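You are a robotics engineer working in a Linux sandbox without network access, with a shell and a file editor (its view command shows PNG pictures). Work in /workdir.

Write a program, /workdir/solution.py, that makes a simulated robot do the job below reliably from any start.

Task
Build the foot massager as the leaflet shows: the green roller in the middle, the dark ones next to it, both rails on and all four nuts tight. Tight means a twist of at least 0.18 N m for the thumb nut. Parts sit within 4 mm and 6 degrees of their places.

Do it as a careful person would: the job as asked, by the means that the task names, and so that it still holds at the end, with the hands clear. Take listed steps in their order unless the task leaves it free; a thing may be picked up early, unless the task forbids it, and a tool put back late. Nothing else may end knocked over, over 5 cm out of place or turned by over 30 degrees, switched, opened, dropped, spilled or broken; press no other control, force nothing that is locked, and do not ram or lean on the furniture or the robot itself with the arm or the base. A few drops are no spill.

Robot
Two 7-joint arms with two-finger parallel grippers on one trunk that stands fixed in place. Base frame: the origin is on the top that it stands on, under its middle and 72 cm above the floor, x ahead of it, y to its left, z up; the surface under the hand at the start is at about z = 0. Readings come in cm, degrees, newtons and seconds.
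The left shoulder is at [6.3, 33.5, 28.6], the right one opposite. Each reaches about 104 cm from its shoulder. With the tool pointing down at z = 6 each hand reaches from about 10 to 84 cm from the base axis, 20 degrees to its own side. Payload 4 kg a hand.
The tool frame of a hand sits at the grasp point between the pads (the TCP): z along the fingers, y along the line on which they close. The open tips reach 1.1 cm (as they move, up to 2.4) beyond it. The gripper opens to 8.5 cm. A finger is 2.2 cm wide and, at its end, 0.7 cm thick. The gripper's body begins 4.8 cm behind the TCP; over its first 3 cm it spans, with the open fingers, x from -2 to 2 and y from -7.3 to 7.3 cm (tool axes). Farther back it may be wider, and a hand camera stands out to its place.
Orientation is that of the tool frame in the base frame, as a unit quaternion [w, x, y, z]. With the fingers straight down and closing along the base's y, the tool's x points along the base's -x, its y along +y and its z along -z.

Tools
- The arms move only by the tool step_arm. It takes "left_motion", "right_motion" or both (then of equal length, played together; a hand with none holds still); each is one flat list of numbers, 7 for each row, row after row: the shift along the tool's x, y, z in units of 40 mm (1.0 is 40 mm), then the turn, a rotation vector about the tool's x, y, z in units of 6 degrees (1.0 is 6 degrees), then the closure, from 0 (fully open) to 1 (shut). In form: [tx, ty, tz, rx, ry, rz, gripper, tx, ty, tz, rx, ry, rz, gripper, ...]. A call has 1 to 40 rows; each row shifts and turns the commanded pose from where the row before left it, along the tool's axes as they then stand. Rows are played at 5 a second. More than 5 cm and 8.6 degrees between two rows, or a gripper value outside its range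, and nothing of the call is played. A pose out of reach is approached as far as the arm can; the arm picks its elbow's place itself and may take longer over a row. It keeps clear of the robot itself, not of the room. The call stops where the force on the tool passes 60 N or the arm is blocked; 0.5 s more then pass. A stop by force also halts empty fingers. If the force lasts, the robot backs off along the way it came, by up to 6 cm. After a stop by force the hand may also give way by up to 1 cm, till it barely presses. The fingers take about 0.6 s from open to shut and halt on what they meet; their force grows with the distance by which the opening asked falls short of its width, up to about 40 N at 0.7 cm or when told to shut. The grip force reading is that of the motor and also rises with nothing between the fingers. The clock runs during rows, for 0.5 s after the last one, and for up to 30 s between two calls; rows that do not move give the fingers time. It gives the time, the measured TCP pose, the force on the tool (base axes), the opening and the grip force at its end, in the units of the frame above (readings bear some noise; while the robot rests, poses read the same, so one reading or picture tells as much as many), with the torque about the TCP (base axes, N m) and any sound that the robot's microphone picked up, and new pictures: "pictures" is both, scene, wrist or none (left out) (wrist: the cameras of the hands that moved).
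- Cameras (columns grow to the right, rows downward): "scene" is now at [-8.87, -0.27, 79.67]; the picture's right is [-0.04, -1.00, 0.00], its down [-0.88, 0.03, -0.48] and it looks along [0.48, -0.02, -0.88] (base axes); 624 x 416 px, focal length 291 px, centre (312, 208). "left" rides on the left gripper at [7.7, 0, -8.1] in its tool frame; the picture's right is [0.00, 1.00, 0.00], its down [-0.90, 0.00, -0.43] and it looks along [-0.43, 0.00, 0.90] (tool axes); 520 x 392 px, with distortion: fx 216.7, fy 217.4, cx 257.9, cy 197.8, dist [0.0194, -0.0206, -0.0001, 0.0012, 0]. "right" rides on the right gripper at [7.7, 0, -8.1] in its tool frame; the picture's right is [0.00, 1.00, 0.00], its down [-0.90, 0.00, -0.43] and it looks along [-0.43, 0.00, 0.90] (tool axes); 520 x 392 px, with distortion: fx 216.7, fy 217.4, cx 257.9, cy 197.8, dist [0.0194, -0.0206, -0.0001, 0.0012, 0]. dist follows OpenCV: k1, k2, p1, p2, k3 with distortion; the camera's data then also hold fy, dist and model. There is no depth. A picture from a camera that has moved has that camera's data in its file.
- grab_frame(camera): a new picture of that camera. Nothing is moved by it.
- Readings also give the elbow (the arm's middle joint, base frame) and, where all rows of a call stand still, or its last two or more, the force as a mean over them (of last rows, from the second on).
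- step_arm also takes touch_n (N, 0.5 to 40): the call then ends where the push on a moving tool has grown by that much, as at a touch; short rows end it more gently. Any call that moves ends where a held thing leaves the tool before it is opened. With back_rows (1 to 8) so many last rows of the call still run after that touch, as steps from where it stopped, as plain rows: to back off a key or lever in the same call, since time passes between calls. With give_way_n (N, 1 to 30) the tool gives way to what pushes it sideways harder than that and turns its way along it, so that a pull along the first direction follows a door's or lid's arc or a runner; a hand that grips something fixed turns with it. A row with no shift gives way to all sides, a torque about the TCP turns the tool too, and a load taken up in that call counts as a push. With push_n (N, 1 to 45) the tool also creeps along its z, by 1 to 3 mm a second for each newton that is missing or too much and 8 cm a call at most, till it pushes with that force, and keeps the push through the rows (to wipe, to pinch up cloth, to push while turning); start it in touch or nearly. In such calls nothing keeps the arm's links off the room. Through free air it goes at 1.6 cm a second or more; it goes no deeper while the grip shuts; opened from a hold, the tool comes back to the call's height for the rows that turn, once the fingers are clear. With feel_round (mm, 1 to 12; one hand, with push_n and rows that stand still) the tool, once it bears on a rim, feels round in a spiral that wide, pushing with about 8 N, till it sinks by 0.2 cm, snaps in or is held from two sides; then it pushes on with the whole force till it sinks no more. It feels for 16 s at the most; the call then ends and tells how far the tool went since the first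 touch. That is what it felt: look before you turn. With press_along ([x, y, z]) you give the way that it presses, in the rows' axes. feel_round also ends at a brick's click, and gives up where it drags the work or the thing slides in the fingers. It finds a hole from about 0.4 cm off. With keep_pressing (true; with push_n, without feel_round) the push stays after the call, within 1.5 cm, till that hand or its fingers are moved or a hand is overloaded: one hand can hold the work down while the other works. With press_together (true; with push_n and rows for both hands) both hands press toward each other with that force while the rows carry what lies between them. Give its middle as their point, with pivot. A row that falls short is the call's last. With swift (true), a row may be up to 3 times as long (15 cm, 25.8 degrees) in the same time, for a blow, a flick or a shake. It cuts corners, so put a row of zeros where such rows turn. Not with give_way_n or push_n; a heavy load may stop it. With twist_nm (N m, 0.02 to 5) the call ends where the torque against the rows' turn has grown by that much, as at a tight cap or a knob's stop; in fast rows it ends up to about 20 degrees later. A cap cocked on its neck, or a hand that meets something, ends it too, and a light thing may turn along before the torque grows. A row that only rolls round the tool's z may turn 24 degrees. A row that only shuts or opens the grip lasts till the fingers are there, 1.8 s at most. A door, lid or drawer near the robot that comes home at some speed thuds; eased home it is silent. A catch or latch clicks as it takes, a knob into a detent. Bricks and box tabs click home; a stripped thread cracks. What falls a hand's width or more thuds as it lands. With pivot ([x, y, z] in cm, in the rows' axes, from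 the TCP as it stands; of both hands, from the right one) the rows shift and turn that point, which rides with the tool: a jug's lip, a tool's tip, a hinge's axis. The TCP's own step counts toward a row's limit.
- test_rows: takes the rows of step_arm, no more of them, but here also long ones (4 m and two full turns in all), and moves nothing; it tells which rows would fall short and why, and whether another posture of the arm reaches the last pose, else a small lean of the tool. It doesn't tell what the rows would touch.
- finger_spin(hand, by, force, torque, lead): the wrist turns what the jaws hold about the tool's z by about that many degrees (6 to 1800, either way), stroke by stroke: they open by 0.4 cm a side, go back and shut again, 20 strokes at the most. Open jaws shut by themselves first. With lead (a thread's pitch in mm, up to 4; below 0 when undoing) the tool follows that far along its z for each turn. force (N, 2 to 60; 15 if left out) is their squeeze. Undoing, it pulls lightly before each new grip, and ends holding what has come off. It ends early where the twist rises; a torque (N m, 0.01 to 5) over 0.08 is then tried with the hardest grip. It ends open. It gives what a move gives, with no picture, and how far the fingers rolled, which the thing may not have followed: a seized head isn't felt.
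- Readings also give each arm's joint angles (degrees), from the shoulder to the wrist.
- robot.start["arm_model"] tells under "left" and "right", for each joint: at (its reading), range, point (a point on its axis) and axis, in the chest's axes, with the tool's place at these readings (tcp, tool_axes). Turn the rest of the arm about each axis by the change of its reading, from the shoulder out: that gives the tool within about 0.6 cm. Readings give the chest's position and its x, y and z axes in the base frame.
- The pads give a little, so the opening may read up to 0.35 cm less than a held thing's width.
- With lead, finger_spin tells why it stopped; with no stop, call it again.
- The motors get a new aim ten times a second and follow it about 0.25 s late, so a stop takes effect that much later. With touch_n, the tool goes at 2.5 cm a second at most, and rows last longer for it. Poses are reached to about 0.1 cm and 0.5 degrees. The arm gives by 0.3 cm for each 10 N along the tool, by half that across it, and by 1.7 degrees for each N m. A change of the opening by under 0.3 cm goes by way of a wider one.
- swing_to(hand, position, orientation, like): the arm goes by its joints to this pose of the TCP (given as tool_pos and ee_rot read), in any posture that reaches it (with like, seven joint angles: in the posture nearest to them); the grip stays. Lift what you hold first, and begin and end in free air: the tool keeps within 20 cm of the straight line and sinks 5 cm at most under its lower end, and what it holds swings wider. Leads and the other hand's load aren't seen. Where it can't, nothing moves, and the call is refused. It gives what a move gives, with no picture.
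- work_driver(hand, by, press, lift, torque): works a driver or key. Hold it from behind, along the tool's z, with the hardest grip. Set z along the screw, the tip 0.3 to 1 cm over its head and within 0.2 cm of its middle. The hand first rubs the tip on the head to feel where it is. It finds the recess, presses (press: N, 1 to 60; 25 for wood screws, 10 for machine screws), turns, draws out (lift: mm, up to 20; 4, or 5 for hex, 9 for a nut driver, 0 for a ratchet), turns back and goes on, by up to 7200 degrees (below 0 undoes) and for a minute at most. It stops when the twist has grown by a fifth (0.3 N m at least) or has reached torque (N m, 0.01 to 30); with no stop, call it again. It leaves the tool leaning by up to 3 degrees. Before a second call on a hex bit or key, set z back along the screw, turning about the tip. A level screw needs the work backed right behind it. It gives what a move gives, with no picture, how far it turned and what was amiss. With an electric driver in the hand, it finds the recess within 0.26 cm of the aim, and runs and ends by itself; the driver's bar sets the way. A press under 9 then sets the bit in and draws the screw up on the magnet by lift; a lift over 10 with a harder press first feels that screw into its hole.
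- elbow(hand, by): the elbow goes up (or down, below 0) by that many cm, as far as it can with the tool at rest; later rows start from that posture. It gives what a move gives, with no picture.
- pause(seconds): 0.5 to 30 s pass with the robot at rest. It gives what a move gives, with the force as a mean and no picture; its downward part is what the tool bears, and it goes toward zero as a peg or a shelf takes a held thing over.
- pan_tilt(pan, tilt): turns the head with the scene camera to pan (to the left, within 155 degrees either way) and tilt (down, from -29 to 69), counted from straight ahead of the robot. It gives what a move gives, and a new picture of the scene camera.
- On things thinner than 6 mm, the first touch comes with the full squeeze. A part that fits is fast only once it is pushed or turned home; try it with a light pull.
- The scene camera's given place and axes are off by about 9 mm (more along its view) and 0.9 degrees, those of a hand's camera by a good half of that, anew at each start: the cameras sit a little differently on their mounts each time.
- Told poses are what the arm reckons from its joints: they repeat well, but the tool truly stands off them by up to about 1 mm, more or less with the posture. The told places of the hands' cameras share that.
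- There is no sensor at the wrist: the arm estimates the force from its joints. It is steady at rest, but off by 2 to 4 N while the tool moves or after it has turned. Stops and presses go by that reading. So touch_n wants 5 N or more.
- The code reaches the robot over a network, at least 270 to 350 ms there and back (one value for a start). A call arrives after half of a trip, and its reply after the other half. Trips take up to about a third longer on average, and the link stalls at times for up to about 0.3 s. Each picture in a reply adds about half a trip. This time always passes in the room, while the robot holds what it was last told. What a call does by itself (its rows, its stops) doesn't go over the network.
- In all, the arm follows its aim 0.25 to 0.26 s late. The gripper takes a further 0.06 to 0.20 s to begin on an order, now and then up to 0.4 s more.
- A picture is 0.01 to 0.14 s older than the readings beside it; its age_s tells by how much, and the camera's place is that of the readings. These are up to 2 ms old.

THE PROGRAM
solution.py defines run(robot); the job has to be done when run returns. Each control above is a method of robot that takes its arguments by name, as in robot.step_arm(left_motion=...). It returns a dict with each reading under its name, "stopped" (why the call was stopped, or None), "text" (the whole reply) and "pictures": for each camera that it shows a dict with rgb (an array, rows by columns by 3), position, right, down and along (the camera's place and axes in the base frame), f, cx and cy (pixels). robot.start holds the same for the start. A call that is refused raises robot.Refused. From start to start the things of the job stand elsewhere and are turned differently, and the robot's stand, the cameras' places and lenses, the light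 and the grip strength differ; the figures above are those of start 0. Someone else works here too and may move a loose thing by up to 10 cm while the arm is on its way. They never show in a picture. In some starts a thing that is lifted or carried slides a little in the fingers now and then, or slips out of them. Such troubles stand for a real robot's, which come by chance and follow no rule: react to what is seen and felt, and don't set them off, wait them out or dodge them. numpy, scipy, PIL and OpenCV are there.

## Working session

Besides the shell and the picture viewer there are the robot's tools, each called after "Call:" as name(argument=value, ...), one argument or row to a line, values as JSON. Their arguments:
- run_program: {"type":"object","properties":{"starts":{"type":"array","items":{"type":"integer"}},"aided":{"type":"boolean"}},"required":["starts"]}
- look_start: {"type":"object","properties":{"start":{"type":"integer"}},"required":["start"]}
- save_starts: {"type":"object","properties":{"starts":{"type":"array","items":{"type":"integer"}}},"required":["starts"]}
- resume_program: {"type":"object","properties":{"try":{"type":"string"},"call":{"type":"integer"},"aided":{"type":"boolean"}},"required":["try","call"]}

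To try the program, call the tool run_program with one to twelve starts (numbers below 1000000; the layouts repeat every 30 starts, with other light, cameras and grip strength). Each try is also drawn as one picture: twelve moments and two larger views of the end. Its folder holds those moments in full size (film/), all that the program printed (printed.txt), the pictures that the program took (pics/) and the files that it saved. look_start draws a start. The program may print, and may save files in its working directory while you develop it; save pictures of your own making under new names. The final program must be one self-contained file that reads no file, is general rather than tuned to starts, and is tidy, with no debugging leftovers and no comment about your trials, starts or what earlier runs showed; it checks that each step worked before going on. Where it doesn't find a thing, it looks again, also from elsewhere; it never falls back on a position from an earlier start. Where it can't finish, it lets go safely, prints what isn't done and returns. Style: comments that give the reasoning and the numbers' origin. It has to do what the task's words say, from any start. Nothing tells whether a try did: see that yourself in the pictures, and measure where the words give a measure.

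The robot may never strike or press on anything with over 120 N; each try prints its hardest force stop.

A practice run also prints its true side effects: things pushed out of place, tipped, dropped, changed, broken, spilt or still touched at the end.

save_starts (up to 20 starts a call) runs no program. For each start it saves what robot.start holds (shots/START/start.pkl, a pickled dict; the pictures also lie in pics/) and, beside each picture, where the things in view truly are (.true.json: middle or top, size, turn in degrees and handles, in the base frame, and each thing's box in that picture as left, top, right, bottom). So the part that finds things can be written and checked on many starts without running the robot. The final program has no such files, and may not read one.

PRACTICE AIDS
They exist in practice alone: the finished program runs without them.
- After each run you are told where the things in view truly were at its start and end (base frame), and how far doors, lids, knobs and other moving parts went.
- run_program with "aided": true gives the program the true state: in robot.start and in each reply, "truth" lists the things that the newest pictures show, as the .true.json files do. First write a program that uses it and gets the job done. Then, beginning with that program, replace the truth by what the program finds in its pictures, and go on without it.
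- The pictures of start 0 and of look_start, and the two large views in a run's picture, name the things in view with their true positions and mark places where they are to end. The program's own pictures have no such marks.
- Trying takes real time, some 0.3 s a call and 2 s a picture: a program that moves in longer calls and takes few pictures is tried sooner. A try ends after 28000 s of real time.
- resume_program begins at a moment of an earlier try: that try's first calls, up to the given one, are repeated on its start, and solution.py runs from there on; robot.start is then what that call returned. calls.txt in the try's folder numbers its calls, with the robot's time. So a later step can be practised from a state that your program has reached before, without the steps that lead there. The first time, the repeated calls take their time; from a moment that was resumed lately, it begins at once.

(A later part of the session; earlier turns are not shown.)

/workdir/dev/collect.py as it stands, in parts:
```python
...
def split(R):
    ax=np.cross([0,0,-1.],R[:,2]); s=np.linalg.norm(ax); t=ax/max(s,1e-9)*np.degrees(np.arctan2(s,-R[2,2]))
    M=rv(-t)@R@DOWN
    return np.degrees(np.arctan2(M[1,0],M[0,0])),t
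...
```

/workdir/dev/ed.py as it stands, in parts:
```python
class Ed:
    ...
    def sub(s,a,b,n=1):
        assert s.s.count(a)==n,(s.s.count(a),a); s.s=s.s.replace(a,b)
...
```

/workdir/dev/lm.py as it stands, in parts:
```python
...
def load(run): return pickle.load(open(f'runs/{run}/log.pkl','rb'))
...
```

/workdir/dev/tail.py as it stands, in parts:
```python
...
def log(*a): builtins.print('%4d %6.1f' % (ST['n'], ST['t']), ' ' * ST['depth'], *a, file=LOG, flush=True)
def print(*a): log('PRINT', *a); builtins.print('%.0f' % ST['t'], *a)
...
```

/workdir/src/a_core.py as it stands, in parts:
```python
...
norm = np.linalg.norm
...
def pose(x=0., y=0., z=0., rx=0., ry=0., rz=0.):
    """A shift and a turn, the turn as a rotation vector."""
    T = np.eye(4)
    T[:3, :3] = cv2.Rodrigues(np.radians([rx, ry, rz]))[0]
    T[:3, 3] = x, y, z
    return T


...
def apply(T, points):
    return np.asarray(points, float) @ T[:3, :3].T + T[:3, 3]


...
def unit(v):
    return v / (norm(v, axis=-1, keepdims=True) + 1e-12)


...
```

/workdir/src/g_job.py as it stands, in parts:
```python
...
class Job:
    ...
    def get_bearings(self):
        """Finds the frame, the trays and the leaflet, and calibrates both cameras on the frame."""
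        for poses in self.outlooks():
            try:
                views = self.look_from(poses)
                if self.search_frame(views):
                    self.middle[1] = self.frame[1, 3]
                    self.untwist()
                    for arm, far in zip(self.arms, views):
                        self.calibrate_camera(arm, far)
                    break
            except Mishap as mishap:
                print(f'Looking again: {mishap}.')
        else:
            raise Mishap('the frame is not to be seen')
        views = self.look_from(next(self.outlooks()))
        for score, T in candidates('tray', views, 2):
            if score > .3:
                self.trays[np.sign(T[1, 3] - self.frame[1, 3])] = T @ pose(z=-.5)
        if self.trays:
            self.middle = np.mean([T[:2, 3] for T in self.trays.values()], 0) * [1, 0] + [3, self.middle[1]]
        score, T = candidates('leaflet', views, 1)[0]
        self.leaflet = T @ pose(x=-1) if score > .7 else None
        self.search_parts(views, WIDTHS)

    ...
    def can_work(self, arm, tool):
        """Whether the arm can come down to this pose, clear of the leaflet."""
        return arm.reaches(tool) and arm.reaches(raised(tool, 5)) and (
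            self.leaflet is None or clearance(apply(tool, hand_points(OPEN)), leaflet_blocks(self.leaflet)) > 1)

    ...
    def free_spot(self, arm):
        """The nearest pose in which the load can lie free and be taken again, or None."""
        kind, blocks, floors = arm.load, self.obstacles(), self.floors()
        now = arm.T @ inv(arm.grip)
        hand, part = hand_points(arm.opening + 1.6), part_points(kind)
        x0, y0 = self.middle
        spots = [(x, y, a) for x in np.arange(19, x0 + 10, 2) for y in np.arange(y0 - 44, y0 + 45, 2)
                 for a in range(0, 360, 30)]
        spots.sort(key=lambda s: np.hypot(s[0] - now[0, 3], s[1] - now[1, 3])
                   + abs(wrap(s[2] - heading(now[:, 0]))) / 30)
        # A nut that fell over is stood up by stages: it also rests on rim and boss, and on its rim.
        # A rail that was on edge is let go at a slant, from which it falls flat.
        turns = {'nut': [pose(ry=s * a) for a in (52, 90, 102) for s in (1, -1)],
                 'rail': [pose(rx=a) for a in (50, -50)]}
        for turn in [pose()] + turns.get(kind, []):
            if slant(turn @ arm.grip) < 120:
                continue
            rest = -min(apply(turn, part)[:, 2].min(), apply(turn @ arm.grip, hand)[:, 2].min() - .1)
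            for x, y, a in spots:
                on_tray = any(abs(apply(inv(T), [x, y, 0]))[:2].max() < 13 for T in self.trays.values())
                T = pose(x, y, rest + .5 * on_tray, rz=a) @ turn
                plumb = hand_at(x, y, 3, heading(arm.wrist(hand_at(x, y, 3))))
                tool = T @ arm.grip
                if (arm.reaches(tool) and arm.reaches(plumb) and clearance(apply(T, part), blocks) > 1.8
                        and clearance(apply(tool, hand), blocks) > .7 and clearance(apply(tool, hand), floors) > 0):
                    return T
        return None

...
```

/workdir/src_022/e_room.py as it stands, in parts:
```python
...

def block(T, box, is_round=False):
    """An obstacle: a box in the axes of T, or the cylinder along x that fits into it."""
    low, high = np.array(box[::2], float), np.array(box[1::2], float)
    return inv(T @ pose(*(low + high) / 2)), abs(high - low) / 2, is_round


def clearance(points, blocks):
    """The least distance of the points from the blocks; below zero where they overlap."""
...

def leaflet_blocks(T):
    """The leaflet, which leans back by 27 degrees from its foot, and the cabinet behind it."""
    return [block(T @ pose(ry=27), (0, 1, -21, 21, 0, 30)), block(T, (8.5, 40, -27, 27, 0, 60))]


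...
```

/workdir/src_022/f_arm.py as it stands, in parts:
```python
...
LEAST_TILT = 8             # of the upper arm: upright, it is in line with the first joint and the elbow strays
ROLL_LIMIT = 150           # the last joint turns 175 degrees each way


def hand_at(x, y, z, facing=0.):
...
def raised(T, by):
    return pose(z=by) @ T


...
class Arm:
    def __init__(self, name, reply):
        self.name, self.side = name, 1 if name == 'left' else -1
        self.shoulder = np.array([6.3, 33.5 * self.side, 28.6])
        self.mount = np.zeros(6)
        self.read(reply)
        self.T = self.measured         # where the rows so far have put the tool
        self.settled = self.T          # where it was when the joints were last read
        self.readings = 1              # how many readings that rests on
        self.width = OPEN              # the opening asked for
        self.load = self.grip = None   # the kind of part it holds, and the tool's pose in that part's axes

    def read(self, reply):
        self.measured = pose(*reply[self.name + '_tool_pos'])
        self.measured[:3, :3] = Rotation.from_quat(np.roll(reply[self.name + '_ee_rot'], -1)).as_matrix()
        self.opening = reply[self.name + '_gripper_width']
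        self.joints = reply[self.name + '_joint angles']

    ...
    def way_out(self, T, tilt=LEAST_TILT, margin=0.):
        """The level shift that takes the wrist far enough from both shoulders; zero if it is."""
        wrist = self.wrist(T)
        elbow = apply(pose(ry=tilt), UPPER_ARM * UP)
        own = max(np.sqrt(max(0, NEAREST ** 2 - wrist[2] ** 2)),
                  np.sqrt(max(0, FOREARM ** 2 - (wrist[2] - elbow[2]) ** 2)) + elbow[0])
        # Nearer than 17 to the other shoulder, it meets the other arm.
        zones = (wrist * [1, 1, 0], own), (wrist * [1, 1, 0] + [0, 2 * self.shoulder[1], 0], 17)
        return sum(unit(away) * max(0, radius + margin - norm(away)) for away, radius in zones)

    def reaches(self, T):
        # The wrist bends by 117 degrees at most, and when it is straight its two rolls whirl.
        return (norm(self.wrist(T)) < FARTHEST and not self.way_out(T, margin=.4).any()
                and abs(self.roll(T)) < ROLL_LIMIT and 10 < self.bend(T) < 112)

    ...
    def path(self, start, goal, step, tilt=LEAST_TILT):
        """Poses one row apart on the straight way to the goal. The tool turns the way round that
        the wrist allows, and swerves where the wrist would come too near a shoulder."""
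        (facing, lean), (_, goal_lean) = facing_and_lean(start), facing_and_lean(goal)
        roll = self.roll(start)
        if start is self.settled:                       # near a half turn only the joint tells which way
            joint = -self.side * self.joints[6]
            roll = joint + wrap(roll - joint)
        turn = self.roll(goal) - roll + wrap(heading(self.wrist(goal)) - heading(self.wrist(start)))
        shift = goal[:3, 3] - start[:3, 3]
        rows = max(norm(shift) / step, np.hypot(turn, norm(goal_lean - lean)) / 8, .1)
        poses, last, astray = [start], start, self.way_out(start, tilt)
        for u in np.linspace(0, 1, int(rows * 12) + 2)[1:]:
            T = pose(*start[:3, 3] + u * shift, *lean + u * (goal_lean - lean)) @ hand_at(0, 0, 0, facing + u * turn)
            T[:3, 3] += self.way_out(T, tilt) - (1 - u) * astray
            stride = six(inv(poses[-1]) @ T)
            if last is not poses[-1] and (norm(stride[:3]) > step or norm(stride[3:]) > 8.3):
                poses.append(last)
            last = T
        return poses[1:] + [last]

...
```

```bash
cd /workdir && cat > dev/wr.py <<'E'
"""least distance of wrist / forearm axis from the cabinet's front, per try"""
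import sys,glob,re,pickle,numpy as np
from scipy.spatial.transform import Rotation as R
M=pickle.load(open('/workdir/shots/0/start.pkl','rb'))['arm_model']
def fk(h,j):
    m=M[h]; T=np.eye(4); out=[]
    for p,a,q0,q in zip(m['point'],m['axis'],m['at'],j):
        out.append(T[:3,:3]@p+T[:3,3]); A=np.eye(4); A[:3,:3]=R.from_rotvec(np.array(a)/np.linalg.norm(a)*np.radians(q-q0)).as_matrix(); A[:3,3]=p-A[:3,:3]@p; T=T@A
    out.append(T[:3,:3]@m['tcp']+T[:3,3]); return np.array(out)+[0,0,28.57]
for pat in sys.argv[1:]:
  for d in sorted(glob.glob(f'/workdir/runs/{pat}*')):
    try: L=re.findall(r'leaflet <([-\d.]+) ([-\d.]+)',open(d+'/log.txt').read())[0]
    except Exception: continue
    lx,ly=map(float,L); res=[]
    for l in open(d+'/joints.txt'):
        n=int(l.split()[0])
        for pos,js in re.findall(r'\((\[[^\]]*\]), (\[(?:-?[\d.]+, ){6}-?[\d.]+\])',l):
            pos,js=eval(pos),eval(js)
            P=min((fk(h,js) for h in M),key=lambda P:np.linalg.norm(P[-1]-pos))
            pts=np.linspace(P[3],P[5],8); dist=np.hypot(lx+8.5-pts[:,0],np.maximum(0,abs(pts[:,1]-ly)-22))
            if n>3: res.append((round(dist.min(),1),n,int(dist.argmin())))
    print(d.split('/')[-1],L,[(float(a),b,c) for a,b,c in sorted(res)[:7]])
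E
python dev/wr.py 022 023 024 025 026 027; python - <<'E'
import json
for n in (0,1,2,3):
    for t in json.load(open(f'/workdir/shots/{n}/pics/000_scene.true.json')):
        if 'roller' not in t['name'] and 'nut' not in t['name'] and 'rail' not in t['name']: print(n,{k:v for k,v in t.items() if k not in('box',)})
E
```

```text
022_start100 ('46.00', '0.00') [(13.6, 134, 7), (13.8, 256, 7), (13.9, 66, 7), (14.0, 6, 7), (14.0, 11, 7), (14.3, 142, 7), (15.3, 9, 7)]
022_start104 ('52.50', '6.00') [(7.9, 209, 7), (9.9, 210, 7), (9.9, 211, 7), (9.9, 212, 7), (9.9, 213, 7), (9.9, 214, 7), (13.8, 96, 7)]
022_start108 ('51.75', '1.25') [(14.8, 187, 7), (15.3, 180, 7), (15.3, 182, 7), (15.4, 181, 7), (15.4, 183, 7), (15.5, 186, 7), (15.6, 179, 7)]
022_start110 ('46.00', '0.00') [(14.3, 137, 7), (14.4, 27, 7), (14.4, 83, 7), (14.5, 262, 7), (14.6, 13, 7), (14.6, 69, 7), (14.7, 8, 7)]
022_start111 ('46.00', '0.00') [(14.0, 68, 7), (14.1, 154, 7), (14.1, 263, 7), (14.2, 137, 7), (14.3, 11, 7), (14.4, 6, 7), (14.6, 156, 7)]
022_start113 ('51.00', '-5.00') [(14.2, 96, 7), (15.5, 222, 7), (15.5, 223, 7), (15.7, 225, 7), (15.7, 226, 7), (15.8, 224, 7), (15.8, 227, 7)]
022_start115 ('46.00', '0.00') [(12.5, 229, 7), (13.0, 221, 7), (13.0, 222, 7), (13.0, 224, 7), (13.1, 223, 7), (13.2, 11, 7), (13.3, 225, 7)]
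022_start116 ('52.00', '0.50') [(13.5, 189, 7), (13.7, 190, 7), (13.7, 191, 7), (13.7, 192, 7), (13.8, 193, 7), (13.8, 198, 7), (14.1, 194, 7)]
022_start92 ('46.00', '-10.00') [(11.4, 226, 7), (11.7, 220, 7), (11.8, 218, 7), (11.8, 219, 7), (11.9, 221, 7), (11.9, 222, 7), (12.1, 172, 7)]
022_start95 ('46.75', '11.50') [(10.1, 232, 0), (11.8, 200, 7), (12.1, 173, 7), (12.2, 169, 7), (12.2, 193, 7), (12.3, 100, 7), (12.3, 170, 7)]
022_start98 ('51.25', '-5.00') [(15.5, 160, 7), (15.6, 162, 7), (15.6, 164, 7), (15.7, 161, 7), (15.7, 163, 7), (15.7, 168, 7), (15.8, 100, 7)]
022_start99 ('46.25', '0.00') [(6.1, 217, 7), (7.5, 214, 7), (7.5, 215, 7), (7.5, 216, 7), (7.8, 213, 7), (7.9, 211, 7), (8.0, 210, 7)]
023_start121 ('47.00', '-1.50') [(4.7, 238, 7), (6.6, 236, 7), (6.6, 237, 7), (7.4, 200, 7), (10.3, 191, 7), (10.3, 194, 7), (10.4, 192, 7)]
023_start123 ('46.00', '0.00') [(1.5, 304, 7), (1.9, 305, 7), (2.1, 306, 7), (2.2, 302, 7), (2.3, 303, 7), (2.3, 307, 7), (11.7, 286, 7)]
023_start127 ('51.25', '0.00') [(13.4, 80, 7), (13.7, 79, 7), (13.7, 81, 7), (13.7, 83, 7), (13.9, 82, 7), (13.9, 192, 7), (14.3, 221, 7)]
023_start131 ('47.25', '1.50') [(9.5, 227, 7), (9.5, 228, 7), (9.6, 229, 7), (9.6, 234, 7), (10.0, 226, 7), (10.3, 22, 7), (11.2, 231, 7)]
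023_start139 ('52.25', '0.25') [(1.6, 306, 7), (2.3, 307, 7), (2.4, 308, 7), (2.5, 303, 7), (2.5, 304, 7), (2.6, 305, 7), (2.9, 309, 7)]
023_start144 ('47.00', '1.50') [(6.8, 104, 7), (14.3, 34, 7), (14.4, 100, 7), (14.4, 102, 7), (14.5, 6, 7), (14.5, 10, 7), (14.5, 62, 7)]
023_start69 ('46.00', '0.00') [(2.9, 319, 7), (4.5, 277, 7), (4.6, 316, 7), (4.6, 317, 7), (4.6, 318, 7), (4.8, 313, 7), (4.9, 312, 7)]
023_start74 ('52.50', '6.00') [(13.7, 135, 7), (15.6, 245, 7), (15.6, 246, 7), (16.0, 240, 7), (16.0, 241, 7), (16.0, 242, 7), (16.0, 243, 7)]
024_start131 ('47.25', '1.50') [(5.5, 324, 7), (5.7, 325, 7), (5.9, 301, 7), (6.7, 320, 7), (6.7, 321, 7), (6.7, 322, 7), (6.7, 323, 7)]
025_start129 ('46.00', '0.00') [(6.2, 277, 7), (6.5, 210, 7), (6.6, 268, 7), (7.5, 274, 7), (7.6, 275, 7), (7.6, 276, 7), (7.8, 270, 7)]
025_start130 ('46.00', '0.00') [(11.7, 82, 7), (12.7, 267, 7), (13.2, 260, 7), (13.3, 83, 7), (13.3, 261, 7), (13.3, 262, 7), (13.6, 81, 7)]
025_start147 ('46.75', '12.75') [(8.3, 257, 7), (8.6, 337, 7), (8.7, 248, 7), (9.3, 336, 0), (9.4, 335, 0), (9.6, 256, 7), (9.7, 255, 7)]
025_start153 ('46.00', '0.00') [(4.8, 302, 7), (6.1, 298, 7), (6.3, 300, 7), (6.3, 301, 7), (6.4, 294, 7), (6.4, 299, 7), (6.6, 295, 7)]
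025_start161 ('47.25', '1.50') [(4.3, 316, 7), (4.7, 234, 7), (5.1, 343, 7), (5.9, 233, 7), (6.3, 231, 7), (6.3, 232, 7), (6.4, 266, 7)]
025_start169 ('52.50', '0.25') [(6.9, 288, 7), (9.6, 283, 7), (9.6, 284, 7), (9.6, 286, 7), (9.6, 287, 7), (9.7, 285, 7), (10.9, 279, 7)]
026_start147 ('46.75', '12.75') [(9.3, 235, 7), (10.3, 260, 7), (10.3, 261, 7), (10.3, 262, 7), (10.3, 263, 7), (10.4, 264, 7), (10.4, 265, 7)]
027_start181 ('47.00', '-1.75') [(3.5, 236, 7), (3.7, 292, 7), (3.8, 294, 7), (3.9, 293, 7), (4.3, 290, 7), (4.3, 291, 7), (5.3, 234, 7)]
027_start183 ('46.00', '0.00') [(4.1, 288, 7), (10.2, 304, 7), (12.9, 302, 7), (12.9, 303, 7), (13.3, 226, 7), (13.3, 296, 7), (13.3, 297, 7)]
027_start184 ('47.25', '6.50') [(5.4, 242, 7), (5.4, 243, 7), (5.5, 244, 7), (6.0, 241, 7), (13.2, 95, 7), (14.1, 6, 7), (14.1, 10, 7)]
027_start191 ('47.25', '1.50') [(8.0, 199, 7), (8.9, 196, 7), (8.9, 198, 7), (9.0, 197, 7), (9.6, 195, 7), (9.6, 219, 7), (9.6, 220, 7)]
027_start195 ('46.00', '5.00') [(8.6, 145, 7), (8.6, 146, 7), (8.7, 147, 7), (8.9, 144, 7), (9.0, 143, 7), (11.0, 101, 7), (12.1, 227, 7)]
027_start197 ('46.00', '0.00') [(2.4, 224, 7), (3.9, 221, 7), (4.0, 220, 7), (4.2, 219, 7), (4.2, 222, 7), (4.2, 223, 7), (4.5, 216, 7)]
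027_start199 ('52.25', '0.25') [(8.4, 233, 7), (11.2, 242, 7), (12.0, 239, 7), (12.1, 238, 7), (12.1, 240, 7), (12.1, 241, 7), (13.6, 237, 7)]
027_start202 ('52.00', '5.25') [(15.1, 228, 7), (15.1, 230, 7), (15.2, 227, 7), (15.2, 229, 7), (15.3, 235, 7), (15.5, 226, 7), (15.8, 231, 7)]
027_start204 ('47.00', '1.50') [(14.2, 262, 7), (14.4, 11, 7), (14.4, 53, 7), (14.4, 134, 7), (14.5, 6, 7), (15.4, 9, 7), (16.0, 159, 7)]
027_start207 ('46.75', '13.00') [(8.7, 235, 7), (8.7, 244, 7), (10.0, 241, 7), (10.0, 242, 7), (10.0, 243, 7), (10.1, 237, 7), (10.1, 239, 7)]
027_start208 ('46.25', '0.00') [(11.4, 134, 7), (12.0, 135, 7), (12.6, 136, 7), (12.7, 137, 7), (12.7, 138, 7), (14.5, 23, 7), (14.5, 148, 7)]
027_start209 ('46.75', '3.25') [(8.5, 215, 7), (9.0, 211, 7), (9.2, 212, 7), (9.2, 214, 7), (9.3, 213, 7), (9.5, 209, 7), (9.6, 207, 7)]Traceback (most recent call last):
  File "<stdin>", line 4, in <module>
TypeError: string indices must be integers, not 'str'
```

```bash
cd /workdir && for x in "181 230 238" "197 212 226" "183 284 290" "184 238 246"; do set -- $x; echo == $1; awk -v a=$2 -v b=$3 '$1>=a && $1<=b' runs/027_start$1/joints.txt | cut -c1-130;  awk -v a=$2 -v b=$3 '$1>=a && $1<=b' runs/027_start$1/log.txt | grep "plan\|feel\|> " | cut -c1-200; done; python - <<'E'
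import json
for n in range(30):
    t=json.load(open(f'/workdir/shots/{n}/pics/000_scene.true.json'))
    if n==0: print(t.keys())
    things=next(v for v in t.values() if isinstance(v,list))
    print(n,[(x['name'],x.get('centre') or x.get('middle'),x.get('size')) for x in things if not any(k in x['name'] for k in('roller','nut','rail','tray','frame'))][:3])
E
```

```text
== 181
230 step_arm ([36.42, 4.0, 8.47], [29.0, 45.5, -6.7, 88.9, -10.9, 67.2, -30.3], 2.48, [-0.3, -0.4, 0.4]) stopped in row 6 (left ha
231 step_arm ([36.42, 3.99, 10.72], [29.0, 43.4, -6.8, 88.1, -10.9, 70.0, -30.9], 2.48, [0.2, 0.3, 0.3]) None
232 step_arm ([36.3, 8.47, 10.64], [25.0, 40.7, -6.2, 93.9, -9.8, 67.5, -26.7], 2.48, [-1.5, -0.1, 0.9]) None
233 step_arm ([36.23, 8.44, 10.0], [24.8, 42.3, -6.4, 92.8, -9.8, 68.5, -26.2], 2.48, [0.3, -0.2, 1.6]) None
234 step_arm ([36.26, 8.48, 9.05], [24.4, 43.2, -6.5, 93.3, -10.0, 67.0, -25.4], 2.4, [-0.4, 0.0, -0.6]) stopped in row 5 (left ha
235 step_arm ([36.22, 8.39, 9.06], [24.5, 43.2, -6.6, 93.2, -10.1, 67.1, -25.5], 3.65, [0.9, 0.2, -0.7]) None
236 step_arm ([38.05, 8.48, 12.63], [23.7, 41.4, -6.3, 88.3, -9.6, 73.9, -25.8], 3.65, [-1.1, 1.0, -1.2]) None
237 step_arm ([35.13, 8.36, 14.09], [38.6, 22.6, -2.0, 112.8, 1.2, 44.7, -42.9], 4.25, [1.0, 0.2, 1.9]) None
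238 step_arm ([35.34, 8.4, 11.62], [38.4, 25.5, -1.9, 114.3, 1.3, 40.4, -42.8], 4.25, [1.3, 1.6, 1.0]) None
 230  863.5    feel [ left 0.25] -> 0.75 <36.41 3.96 7.72 f1.6 l25> at <36.42 4.00 8.47 f1.8 l26>
 230  863.5    height_over [ left] -> -0.05 
 232  866.6    best_fit [frame [v77]] -> [<35.34 8.40 8.78 h1.8 s1.7> 0.83] 
 232  866.6   see_load [ left v77] -> None in tool [-0.08  0.04  2.09  0.03 26.8  -0.04] 
 232  866.6   fit_frame [ [v77] [0.25 0.25 0.06 0.15 0.15 0.60]] -> [<28.03 -0.22 -0.01 h-88.5 s0.2> 0.81] 
 234  870.2   feel [ left 0.25] -> 0.53 <36.22 8.44 8.52 f1.5 l27> at <36.26 8.48 9.05 f1.2 l27>
 234  870.2   height_over [ left] -> 0.63 
 234  870.2   height_over [ left] -> 0.63 
 235  872.0   set_fingers [ left 3.60] -> None 3.65
 236  873.6  > tighten [ [-1 1]] real 1665 cpu 170
 237  876.4   fit_frame [ [v78] [0.25 0.25 0.06 0.15 0.15 0.60]] -> [<28.19 -0.20 0.05 h-88.3 s0.1> 0.87] 
== 197
212 step_arm ([21.79, 30.86, 3.34], [19.9, 35.9, 12.3, 137.4, -8.5, 31.8, 14.9], 4.13, [-0.4, 1.7, -0.5]) None
213 step_arm ([21.8, 30.86, 3.37], [19.9, 35.8, 12.3, 137.3, -8.5, 31.9, 15.0], 2.4, [0.3, 1.0, 0.0]) None
214 step_arm ([21.76, 30.85, 5.83], [21.1, 30.9, 13.7, 136.9, -6.8, 36.9, 13.7], 2.4, [-1.1, -0.4, -3.4]) None
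215 step_arm ([36.77, 4.01, 10.76], [39.9, 42.5, 10.5, 88.9, -20.3, 71.5, -20.4], 2.4, [-1.4, -0.3, -0.9]) None
216 step_arm ([36.78, 3.9, 9.3], [39.3, 44.7, 10.0, 88.2, -20.8, 71.3, -19.7], 2.4, [-2.2, 1.3, -2.3]) None
217 step_arm ([36.83, 3.88, 8.53], [39.2, 45.4, 9.9, 88.4, -20.9, 70.4, -19.5], 2.4, [0.3, -0.2, 0.0]) stopped in row 6 (left hand
218 step_arm ([36.83, 3.94, 10.74], [39.2, 43.4, 10.0, 87.6, -20.3, 73.0, -20.4], 2.4, [1.8, -1.0, -0.3]) None
219 step_arm ([36.88, 8.49, 10.73], [35.3, 41.3, 10.5, 92.5, -18.9, 71.4, -15.9], 2.4, [0.8, -0.3, -0.1]) None
220 step_arm ([36.89, 8.45, 10.09], [35.1, 42.3, 10.3, 92.2, -19.1, 71.2, -15.6], 2.4, [0.5, -1.2, 0.2]) None
221 step_arm ([36.97, 8.42, 9.71], [35.0, 42.7, 10.2, 92.2, -19.2, 70.8, -15.5], 2.4, [0.5, 0.6, 1.0]) stopped in row 4 (left hand
222 step_arm ([36.76, 8.41, 9.09], [35.0, 43.0, 9.9, 92.9, -19.2, 69.6, -15.4], 2.4, [0.8, -0.3, 1.5]) stopped in row 2 (left hand
223 step_arm ([36.75, 8.41, 9.09], [34.9, 43.0, 9.9, 93.0, -19.3, 69.6, -15.4], 3.65, [-0.3, 0.4, 0.6]) None
224 step_arm ([38.55, 8.44, 12.72], [34.1, 41.2, 10.4, 87.9, -18.1, 76.2, -16.6], 3.65, [0.8, 1.0, 0.1]) None
225 step_arm ([35.92, 8.42, 14.12], [50.0, 23.3, 14.7, 112.1, -8.4, 45.8, -30.6], 4.25, [-0.8, 1.1, 0.1]) None
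226 step_arm ([35.94, 8.49, 11.62], [49.6, 25.9, 14.1, 114.2, -9.2, 41.0, -29.9], 4.25, [-1.1, 1.7, 0.6]) None
 212  913.8   feel [ left] -> 0.00 <21.80 30.83 3.37 f-15.0 l24> at <21.79 30.86 3.34 f-15.2 l24>
 213  915.2   set_fingers [ left 0] -> None 2.4
 214  916.9   > skirt_frame [ left [-1 1]] real 1704 cpu 118
 214  916.9   > gauge_nut [ left [-1 1]] real 1704 cpu 118
 215  921.3     best_fit [frame [v66]] -> [<35.92 3.99 8.83 h-0.0 s1.5> 0.84] 
 215  921.3    see_load [ left v66] -> None in tool [ 0.    0.01  2.11  0.04 25.42 -0.05] 
 215  921.3    fit_frame [ [v66] [0.25 0.25 0.06 0.15 0.15 0.60]] -> [<28.53 0.03 0.00 h-90.1 s0.1> 0.88] 
 217  925.4    feel [ left 0.25] -> 0.82 <36.84 3.93 7.71 f-0.1 l25> at <36.83 3.88 8.53 f-0.1 l25>
 217  925.4    height_over [ left] -> 0.02 
 219  928.5    best_fit [frame [v67]] -> [<35.89 8.47 8.81 h-0.0 s0.5> 0.86] 
 219  928.5   see_load [ left v67] -> None in tool [-0.06  0.01  2.16  0.04 26.14 -0.05] 
 219  928.5   fit_frame [ [v67] [0.25 0.25 0.06 0.15 0.15 0.60]] -> [<28.55 0.01 0.01 h-90.1 s0.1> 0.86] 
 221  931.9   feel [ left 0.25] -> 1.09 <36.96 8.41 8.62 f-0.1 l26> at <36.97 8.42 9.71 f-0.1 l26>
 221  931.9   height_over [ left] -> 1.19 
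 222  936.8   CALL step_arm {'push_n': 8, 'feel_round': 3, 'press_along': [0.44035432716448253, -0.0024005905452741355, 0.8978208639325275], 'pictures': 'none'} stopped in row 2 (left hand): it sank a
 222  936.8   height_over [ left] -> 0.57 
 223  938.7   set_fingers [ left 3.60] -> None 3.65
 224  940.3  > tighten [ [-1 1]] real 1762 cpu 119
 225  943.0   fit_frame [ [v68] [0.25 0.25 0.06 0.15 0.15 0.60]] -> [<28.54 0.02 0.05 h-90.0 s0.1> 0.89] 
== 183
284 step_arm ([41.89, 29.39, 29.9], [1.1, 8.5, -5.1, 98.9, 0.7, 72.7, -6.5], 3.0, [0.5, -0.1, 1.4]) ([41.73, -28.74, 30.03], [26.8
285 step_arm ([33.98, 57.91, 29.92], [-30.9, 9.9, 13.1, 97.2, -2.3, 73.1, 44.3], 3.0, [1.5, -0.1, 0.3]) None
286 step_arm ([28.98, 29.88, 15.51], [62.9, 56.3, -13.6, 45.4, 6.7, 76.2, 48.1], 6.53, [-1.2, 6.5, 0.3]) None
287 step_arm ([20.89, 27.85, 9.95], [68.2, 52.0, -12.2, 65.3, 5.9, 60.1, 41.5], 4.04, [0.0, 6.3, 0.1]) None
288 step_arm ([26.59, 27.24, 7.38], [42.8, 84.0, -46.4, 28.5, -1.6, 93.1, 129.1], 4.04, [-0.2, 12.6, -2.8]) None
289 step_arm ([18.01, 22.53, 7.67], [56.2, 52.4, -36.5, 127.9, -29.8, -54.7, 36.8], 4.04, [-0.6, 1.6, -2.2]) None
290 step_arm ([19.18, 24.29, 6.0], [52.6, 55.0, -35.6, 124.1, -23.2, -49.0, 38.7], 4.04, [-1.6, 4.0, -0.6]) None
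 284 1236.5    search_frame [ [v78 v79]] -> True <27.11 -0.64 0.00 h-82.0 s0.0>
 284 1236.5    search_parts [ [v78 v79] [nut] [0]] -> None nut[<20.36 28.51 1.36 h-0.0 s1.1>] trays [<31.00 -31.50 0.00 h0.0 s0.0> <31.00 31.50 0.00 h0.0 s0.0>] leaflet <46.00 0.00 0.00 h0.0 s0.0>
 284 1236.5    search_parts [ [v78 v79] [jade ribbed toothed rail]] -> None nut[<20.36 28.51 1.36 h-0.0 s1.1>] trays [<31.00 -31.50 0.00 h0.0 s0.0> <31.00 31.50 0.00 h0.0 s0.0>] leaflet <46.00 0.00 0.
 284 1236.5   plan [ nut [[-1 -1]] [left right]] -> 5.7 right <20.49 28.35 3.46 f119.9 l6> grip[-0.2  0.   2.1 -0.  -6.   0. ] w4.0 gap0.46 
 287 1255.3    best_fit [nut [v80 v81]] -> [<20.18 28.56 1.59 f0.0 l0> 0.55] 
 287 1255.3    best_fit [nut [v80 v81]] -> [<19.98 28.66 1.60 h90.7 s85.7> 0.65] 
 287 1255.3    best_fit [nut [v80 v81]] -> [<20.17 28.57 1.62 f0.0 l0> 0.55] 
 287 1255.3    best_fit [nut [v80 v81]] -> [<19.98 28.66 1.58 h90.2 s86.2> 0.65] 
 287 1255.3   fit_loose [nut [v80 v81]] -> <19.98 28.66 1.58 h90.2 s86.2> 
 287 1255.3   plan [ nut [[-1 -1]] [right]] -> 11.8 right <21.57 28.21 3.37 f-171.8 l52> grip[ 1.7  0.   1.7  0.  36.  -0. ] w4.0 gap0.27 
 288 1268.6    best_fit [nut [v80 v81 v82]] -> [<19.97 28.67 1.65 h91.0 s86.4> 0.60] 
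 288 1268.6    best_fit [nut [v80 v81 v82]] -> [<20.17 28.85 1.65 h-18.1 s92.7> 0.63] 
 288 1268.6    best_fit [nut [v80 v81 v82]] -> [<20.15 28.65 1.49 h-0.0 s0.0> 0.49] 
 288 1268.6    best_fit [nut [v80 v81 v82]] -> [<20.15 28.85 1.67 h-16.9 s93.0> 0.63] 
 288 1268.6   fit_loose [nut [v80 v81 v82]] -> <20.17 28.85 1.65 h-18.1 s92.7> 
 288 1268.6   plan [ nut [[-1 -1]] [right]] -> 10.4 right <19.63 27.28 3.49 f72.2 l51> grip[ 1.9  0.   1.6  0.  42.  -0. ] w4.0 gap0.45 
 289 1286.9    best_fit [nut [v80 v81 v82 v83]] -> [<20.22 28.78 2.26 f0.0 l0> 0.52] 
 289 1286.9    best_fit [nut [v80 v81 v82 v83]] -> [<20.28 28.82 2.06 h-14.2 s91.7> 0.58] 
 289 1286.9    best_fit [nut [v80 v81 v82 v83]] -> [<20.20 28.68 1.61 h-0.0 s0.0> 0.49] 
 289 1286.9    best_fit [nut [v80 v81 v82 v83]] -> [<20.28 28.82 2.05 h-14.1 s91.2> 0.58] 
 289 1286.9   fit_loose [nut [v80 v81 v82 v83]] -> <20.28 28.82 2.06 h-14.2 s91.7> 
 289 1286.9   plan [ nut [[-1 -1]] [right]] -> 9.7 right <19.89 27.26 3.42 f75.7 l50> grip[ 1.4  0.   1.6  0.  42.  -0. ] w4.0 gap0.54 
== 184
238 step_arm ([20.7, -32.46, 3.22], [37.0, 39.4, 17.6, 138.6, 2.0, 30.9, 22.3], 4.07, [1.2, 1.0, -0.7]) None
239 step_arm ([20.72, -32.46, 3.22], [37.0, 39.3, 17.6, 138.7, 2.0, 30.8, 22.3], 2.41, [0.0, 0.6, -0.2]) None
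240 step_arm ([20.7, -32.46, 5.65], [37.9, 34.4, 18.7, 138.3, 3.3, 36.0, 21.9], 2.41, [-0.4, 0.1, -0.4]) None
241 step_arm ([40.11, 3.16, 10.64], [52.3, 59.4, 12.0, 54.5, -6.5, 96.5, 8.6], 2.41, [-0.5, 0.4, -0.5]) None
242 step_arm ([40.12, 3.25, 9.26], [52.1, 62.2, 11.8, 51.9, -6.6, 98.1, 8.4], 2.41, [-1.2, 0.9, -0.3]) None
243 step_arm ([40.16, 3.24, 8.38], [52.1, 62.8, 11.7, 52.1, -6.5, 97.2, 8.3], 2.41, [1.3, -1.1, 0.3]) stopped in row 7 (right hand
244 step_arm ([40.0, 3.32, 10.57], [52.1, 61.3, 11.6, 51.3, -6.3, 99.6, 8.3], 2.41, [-0.3, -0.5, -1.8]) None
245 step_arm ([37.58, 6.42, 10.6], [71.6, 34.3, 5.4, 113.1, 58.4, 29.4, 67.1], 2.41, [2.5, 1.5, -3.8]) None
246 step_arm ([37.69, 6.52, 9.93], [71.1, 35.1, 5.3, 112.8, 58.4, 28.7, 67.2], 2.41, [1.9, 0.7, -3.5]) None
 238 1135.9   feel [ right] -> 0.00 <20.73 -32.52 3.22 f45.0 l30> at <20.70 -32.46 3.22 f44.8 l30>
 239 1137.4   set_fingers [ right 0] -> None 2.41
 240 1139.0   > skirt_frame [ right [-1 1]] real 2319 cpu 103
 240 1139.0   > gauge_nut [ right [-1 1]] real 2319 cpu 103
 241 1145.4     best_fit [frame [v68]] -> [<39.38 2.17 8.82 h51.2 s1.9> 0.82] 
 241 1145.4    see_load [ right v68] -> None in tool [-0.17  0.05  2.19  0.2  31.67 -0.24] 
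 241 1145.4    fit_frame [ [v68] [0.25 0.25 0.06 0.15 0.15 0.60]] -> [<32.40 -2.49 0.03 h-83.8 s0.2> 0.85] 
 243 1149.6    feel [ right 0.25] -> 0.77 <40.10 3.23 7.61 f51.0 l32> at <40.16 3.24 8.38 f51.0 l32>
 243 1149.6    height_over [ right] -> -0.03 
 245 1157.2    best_fit [nut [v69]] -> [<38.94 6.51 8.83 h-173.9 s0.9> 0.79] 
 245 1157.2   see_load [ right v69] -> None in tool [-0.21 -0.05  2.23  0.21 31.09 -0.25] 
 245 1157.2   fit_frame [ [v69] [0.25 0.25 0.06 0.15 0.15 0.60]] -> [<32.43 -2.48 -0.04 h-84.2 s0.0> 0.84] 
dict_keys(['time_s', 'things'])
0 [('rubber bands drawer', [67.7, 0.4, 30.4], None), ('spare batteries drawer', [67.7, -8.8, 37.0], None), ('hose washers drawer', [67.7, 0.4, 37.0], None)]
1 [('flat batteries drawer', [62.7, 13.8, 30.4], None), ('coat buttons drawer', [62.7, 13.8, 37.0], None), ('hose washers drawer', [62.7, -4.6, 37.0], None)]
2 [('odds and ends drawer', [62.7, -23.8, 30.4], None), ('spare batteries drawer', [62.7, -23.8, 37.0], None), ('flat batteries drawer', [62.7, 3.8, 30.4], None)]
3 [('odds and ends drawer', [62.7, -13.8, 30.4], None), ('spare batteries drawer', [62.7, -13.8, 37.0], None), ('rubber bands drawer', [62.7, -4.6, 30.4], None)]
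4 [('odds and ends drawer', [62.7, -13.8, 30.4], None), ('spare batteries drawer', [62.7, -13.8, 37.0], None), ('rubber bands drawer', [62.7, -4.6, 30.4], None)]
5 [('rubber bands drawer', [62.7, 5.4, 30.4], None), ('hose washers drawer', [62.7, 5.4, 37.0], None), ('flat batteries drawer', [62.7, 23.8, 30.4], None)]
6 [('flat batteries drawer', [67.7, 3.8, 30.4], None), ('coat buttons drawer', [67.7, 3.8, 37.0], None), ('spare pegs drawer', [67.7, -5.4, 30.4], None)]
7 [('odds and ends drawer', [67.7, -13.8, 30.4], None), ('rubber bands drawer', [67.7, -4.6, 30.4], None), ('hose washers drawer', [67.7, -4.6, 37.0], None)]
8 [('odds and ends drawer', [67.7, -18.8, 30.4], None), ('spare batteries drawer', [67.7, -18.8, 37.0], None), ('rubber bands drawer', [67.7, -9.6, 30.4], None)]
9 [('rubber bands drawer', [62.7, -4.6, 30.4], None), ('odds and ends drawer', [62.7, -13.8, 30.4], None), ('hose washers drawer', [62.7, -4.6, 37.0], None)]
10 [('odds and ends drawer', [62.7, -13.8, 30.4], None), ('rechargeable battery', [59.2, 15.5, 31.5], [1.4, 1.3, 5.0]), ('spare batteries drawer', [62.7, -13.8, 37.0], None)]
11 [('rubber bands drawer', [62.7, -4.6, 30.4], None), ('odds and ends drawer', [62.7, -13.8, 30.4], None), ('hose washers drawer', [62.7, -4.6, 37.0], None)]
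12 [('rubber bands drawer', [62.7, -9.6, 30.4], None), ('hose washers drawer', [62.7, -9.6, 37.0], None), ('flat batteries drawer', [62.7, 8.8, 30.4], None)]
13 [('rubber bands drawer', [62.7, 0.4, 30.4], None), ('hose washers drawer', [62.7, 0.4, 37.0], None), ('spare pegs drawer', [62.7, 9.6, 30.4], None)]
14 [('odds and ends drawer', [67.7, -8.8, 30.4], None), ('rubber bands drawer', [67.7, 0.4, 30.4], None), ('spare batteries drawer', [67.7, -8.8, 37.0], None)]
15 [('odds and ends drawer', [62.7, -8.8, 30.4], None), ('flat batteries drawer', [62.7, 18.8, 30.4], None), ('rubber bands drawer', [62.7, 0.4, 30.4], None)]
16 [('flat batteries drawer', [62.7, 13.8, 30.4], None), ('coat buttons drawer', [62.7, 13.8, 37.0], None), ('rubber bands drawer', [62.7, -4.6, 30.4], None)]
17 [('hose washers drawer', [62.7, -4.6, 37.0], None), ('rubber bands drawer', [62.7, -4.6, 30.4], None), ('spare batteries drawer', [62.7, -13.8, 37.0], None)]
18 [('hose washers drawer', [67.7, -4.6, 37.0], None), ('rubber bands drawer', [67.7, -4.6, 30.4], None), ('flat batteries drawer', [67.7, 13.8, 30.4], None)]
19 [('odds and ends drawer', [67.7, -13.8, 30.4], None), ('rubber bands drawer', [67.7, -4.6, 30.4], None), ('coat buttons drawer', [67.7, 13.8, 37.0], None)]
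20 [('flat batteries drawer', [62.7, 13.8, 30.4], None), ('odds and ends drawer', [62.7, -13.8, 30.4], None), ('spare batteries drawer', [62.7, -13.8, 37.0], None)]
21 [('flat batteries drawer', [62.7, 13.8, 30.4], None), ('coat buttons drawer', [62.7, 13.8, 37.0], None), ('rubber bands drawer', [62.7, -4.6, 30.4], None)]
22 [('flat batteries drawer', [67.7, 18.8, 30.4], None), ('coat buttons drawer', [67.7, 18.8, 37.0], None), ('hose washers drawer', [67.7, 0.4, 37.0], None)]
23 [('flat batteries drawer', [67.7, 8.8, 30.4], None), ('odds and ends drawer', [67.7, -18.8, 30.4], None), ('spare batteries drawer', [67.7, -18.8, 37.0], None)]
24 [('rubber bands drawer', [62.7, -4.6, 30.4], None), ('odds and ends drawer', [62.7, -13.8, 30.4], None), ('flat batteries drawer', [62.7, 13.8, 30.4], None)]
25 [('odds and ends drawer', [62.7, -13.8, 30.4], None), ('spare batteries drawer', [62.7, -13.8, 37.0], None), ('flat batteries drawer', [62.7, 13.8, 30.4], None)]
26 [('rubber bands drawer', [67.7, -4.6, 30.4], None), ('odds and ends drawer', [67.7, -13.8, 30.4], None), ('hose washers drawer', [67.7, -4.6, 37.0], None)]
27 [('odds and ends drawer', [62.7, -3.8, 30.4], None), ('spare batteries drawer', [62.7, -3.8, 37.0], None), ('rubber bands drawer', [62.7, 5.4, 30.4], None)]
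28 [('odds and ends drawer', [62.7, -13.8, 30.4], None), ('spare batteries drawer', [62.7, -13.8, 37.0], None), ('rubber bands drawer', [62.7, -4.6, 30.4], None)]
29 [('rubber bands drawer', [62.7, 0.4, 30.4], None), ('hose washers drawer', [62.7, 0.4, 37.0], None), ('foot massager leaflet', [56.5, 3.5, 13.3], [42.0, 19.3, 26.5])]
```

```bash
cd /workdir && grep -l "leant" runs/*/log.txt; sed -n 268,284p src/g_job.py; cp -r src src_027 && python - <<'E'
import sys; sys.path.insert(0,'dev')
from ed import Ed
with Ed('src/f_arm.py') as e:
    e.sub("""ROLL_LIMIT = 150           # the last joint turns 175 degrees each way
""","""ROLL_LIMIT = 150           # the last joint turns 175 degrees each way
WRIST_ROOM = 7             # wrist and forearm are about 5 in radius
""")
    e.sub("""        self.mount = np.zeros(6)
""","""        self.mount = np.zeros(6)
        self.cabinet = np.array([999., 0, 0])          # the middle of its front; out of reach until it is seen
""")
    e.sub('''        """The level shift that takes the wrist far enough from both shoulders; zero if it is."""''',
          '''        """The level shift that takes the wrist far enough from both shoulders and the cabinet; zero if it is."""''')
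    e.sub("""        return sum(unit(away) * max(0, radius + margin - norm(away)) for away, radius in zones)
""","""        shift = sum(unit(away) * max(0, radius + margin - norm(away)) for away, radius in zones)
        # Well to the side of the cabinet it may go on by the cabinet's depth, toward the wall.
        x, y, _ = wrist + self.shoulder - self.cabinet
        return shift - [max(0, x + WRIST_ROOM + margin - min(max(abs(y) - 30, 0), 12)), 0, 0]
""")
    e.sub("the wrist allows, and swerves where the wrist would come too near a shoulder.",
          "the wrist allows, and swerves where the wrist would come too near something.")
with Ed('src/e_room.py') as e:
    e.sub('''def leaflet_blocks(T):
    """The leaflet, which leans back by 27 degrees from its foot, and the cabinet behind it."""
    return [block(T @ pose(ry=27), (0, 1, -21, 21, 0, 30)), block(T, (8.5, 40, -27, 27, 0, 60))]
''','''def leaflet_blocks(T):
    """The leaflet, which leans back by 27 degrees from its foot, and the cabinet over it."""
    return [block(T @ pose(ry=27), (0, 1, -21, 21, 0, 30)), block(T, (CABINET, 40, -27, 27, 0, 60))]
''')
    e.sub('''def block(T, box, is_round=False):''','''CABINET = 8.5              # from the leaflet's foot back to the front of the drawers


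def block(T, box, is_round=False):''')
with Ed('src/g_job.py') as e:
    e.sub("""        self.leaflet = T @ pose(x=-1) if score > .7 else None
""","""        if score > .7:
            self.leaflet = T @ pose(x=-1)
            for arm in self.arms:
                arm.cabinet = apply(self.leaflet, [CABINET, 0, 0])
""")
    e.sub('''        """Whether the arm can come down to this pose, clear of the leaflet."""
        return arm.reaches(tool) and arm.reaches(raised(tool, 5)) and (''',
'''        """Whether the arm can come down to this pose and draw back from it, clear of the leaflet."""
        return all(map(arm.reaches, (tool, raised(tool, 5), tool @ pose(z=-4)))) and (''')
    e.sub("for x in np.arange(19, x0 + 10, 2)","for x in np.arange(19, x0 + 5, 2)")
    e.sub("""                if (arm.reaches(tool) and arm.reaches(plumb) and clearance(apply(T, part), blocks) > 1.8
""","""                if (arm.reaches(plumb) and clearance(apply(T, part), blocks) > 1.8 and self.can_work(arm, tool)
""")
E
./build.sh; cat dev/mkresume.py dev/drop.py dev/quick.py; cat dev/lib.py | head -40
```

```text
runs/023_start121/log.txt
runs/023_start123/log.txt
runs/023_start139/log.txt
runs/024_start131/log.txt
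runs/027_start181/log.txt
runs/027_start184/log.txt
        if self.trays:
            self.middle = np.mean([T[:2, 3] for T in self.trays.values()], 0) * [1, 0] + [3, self.middle[1]]
        score, T = candidates('leaflet', views, 1)[0]
        self.leaflet = T @ pose(x=-1) if score > .7 else None
        self.search_parts(views, WIDTHS)

    def calibrate_camera(self, arm, far):
        """Three close pictures with the wrist turned, and a far one, tell the camera's true place."""
        x, y = self.frame[:2, 3]
        bearing, views = heading(arm.wrist(hand_at(x, y, 0))), [far]
        for roll, z, aside in ((110, 17, 5), (20, 12, -3), (-70, 16, -4)):
            T = hand_at(x, y + aside * arm.side, z, bearing - roll * arm.side) @ pose(x=-3)
            self.make_room(arm, T[1, 3])
            views.append(self.move(arm, T, look=True))
        T, share = calibrate(views, self.frame)
        if share < .65:
            arm.mount[:] = 0
1753 solution.py
import sys,base64
run,call=sys.argv[1:3]
b=base64.b64encode(open(f'/workdir/runs/{run}/state/{call}.pkl','rb').read()).decode()
open('/workdir/dev/resume.py','w').write(f'''
import base64
def _resume(self):
    own, arms = pickle.loads(base64.b64decode({b!r}))
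    self.__dict__.update(own); ST['n'] = {call}
    for a, d in zip(self.arms, arms): a.__dict__.update(d)
Job.get_bearings = _resume
''')

# practice only: lets a carried part fall now and then, to exercise the recovery
DROP = {'p': {'jade': .1, 'ribbed': .1, 'toothed': .1, 'rail': .35, 'nut': .3}, 'rng': None, 'last': -99, 'count': collections.Counter()}
_play = Job.play
def _dropping(self, rows, look=False, **options):
    if DROP['rng'] is None: DROP['rng'] = np.random.default_rng(int(abs(self.robot.start['pictures']['scene']['f']) * 1000))
    rng, arm = DROP['rng'], next(iter(rows)); own = rows[arm]
    stack = [f.name for f in traceback.extract_stack()]
    if arm.load and 'travel' in stack and ('line_up' in stack or 'skirt_frame' in stack) and len(own) > 6 and not DROP['count'][arm.load] > (arm.load == 'nut') and rng.random() < DROP['p'][arm.load]:
        r = int(len(own) * (rng.uniform(.6, .95) if rng.random() < .6 else rng.uniform(.1, .6)))
        wide = 1 - (arm.opening + 1.5) / OPEN; DROP['count'][arm.load] += 1
        rows = {arm: own[:r] + [row[:6] + [wide] for row in own[r:r + 2]] + [[0.] * 6 + [wide]] * 3 + [[0.] * 6 + [1.]] * 5}
        log('INJECT', arm.load, r, len(own)); kind = arm.load
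        try: return _play(self, rows, True)
        finally: log('FELL', fmt(arm.measured), near({'jade': 'jade', 'ribbed': 'ribbed', 'toothed': 'toothed'}.get(kind, kind), arm.measured[:3, 3]))
    return _play(self, rows, look, **options)
Job.play = _dropping

def _quick(self, stud):
    log('quick tighten'); self.tight.append(stud)
Job.tighten = _quick
import sys,glob,pickle,time
for f in sorted(glob.glob('/workdir/src/*.py')): exec(compile(open(f).read(),f,'exec'))
sys.path.insert(0,'/workdir/dev')
from lm import load,mont
np.set_printoptions(precision=2,suppress=True,linewidth=200)
S=(1,2,3,4,6,11,15,19,23,24,25,28)
def overlay(v,items,sc=2,mask=True):
    im=v.rgb.copy()
    if mask: im[v.clear==0]=im[v.clear==0]*.7+[0,0,50]
    im=cv2.resize(im.astype(np.uint8),None,fx=sc,fy=sc,interpolation=cv2.INTER_CUBIC)
    for shape,T,*c in items:
        for u in v.trace(shape,T)[1]:
            u=(u+.5)*sc-.5; cv2.circle(im,(int(round(u[0])),int(round(u[1]))),1,c[0] if c else (0,255,255),-1)
    return im
def crop(v,im,c,half,sc=2):
    u=np.round(v.project(np.array(c,float))*sc).astype(int); im=cv2.copyMakeBorder(im,1000,1000,1000,1000,0); u=np.clip(u,-500,1500)+1000
    return im[u[1]-half[1]:u[1]+half[1],u[0]-half[0]:u[0]+half[0]]
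def truth(L,name):
    out={}
    for d in L:
        for t in d['truth'] or []:
            if name in t['name'] and 'tray' not in t['name'].replace(name,''): out[tuple(t['centre'])]=t
    return list(out.values())
CAMERA = pose(7.7, 0, -8.15, -20.0, -20.0, 88.33)
def toolof(p):
    T=np.eye(4); T[:3,:3]=Rotation.from_matrix(np.array([p['right'],p['down'],p['along']]).T).as_matrix(); T[:3,3]=p['position']; return T@inv(CAMERA)
def rview(run,i,mount=None):
    d=pickle.load(open(f'/workdir/runs/{run}/views/{i}.pkl','rb')); p=dict(d['pic']); p['rgb']=cv2.imdecode(p['rgb'],1)
    v=View(p,d.get('tool') if 'tool' in d else toolof(p),d['w'],d['mount'] if mount is None else mount); v.truth=d['truth']; v.w=d['w']; v.n=d['n']; return v
def zoom(v,c,half,sc,items=(),mask=False):
    u=v.project(np.array(c,float)); M=np.array([[sc,0,half*sc-u[0]*sc],[0,sc,half*sc-u[1]*sc]],float)
    src=v.rgb.copy()
    if mask: src[v.clear==0]=src[v.clear==0]*.7+[0,0,50]
    im=cv2.warpAffine(src.clip(0,255).astype(np.uint8),M,(int(2*half*sc),int(2*half*sc)),flags=cv2.INTER_CUBIC)
    for shape,T,*col in items:
        for p in v.trace(shape,T)[1]:
            q=M@[*p,1]; cv2.circle(im,(int(round(q[0])),int(round(q[1]))),1,col[0] if col else (0,255,255),-1)
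    return im
def save(name,ims,n=3):
    while len(ims)%n: ims=ims+[0*ims[0]]
```

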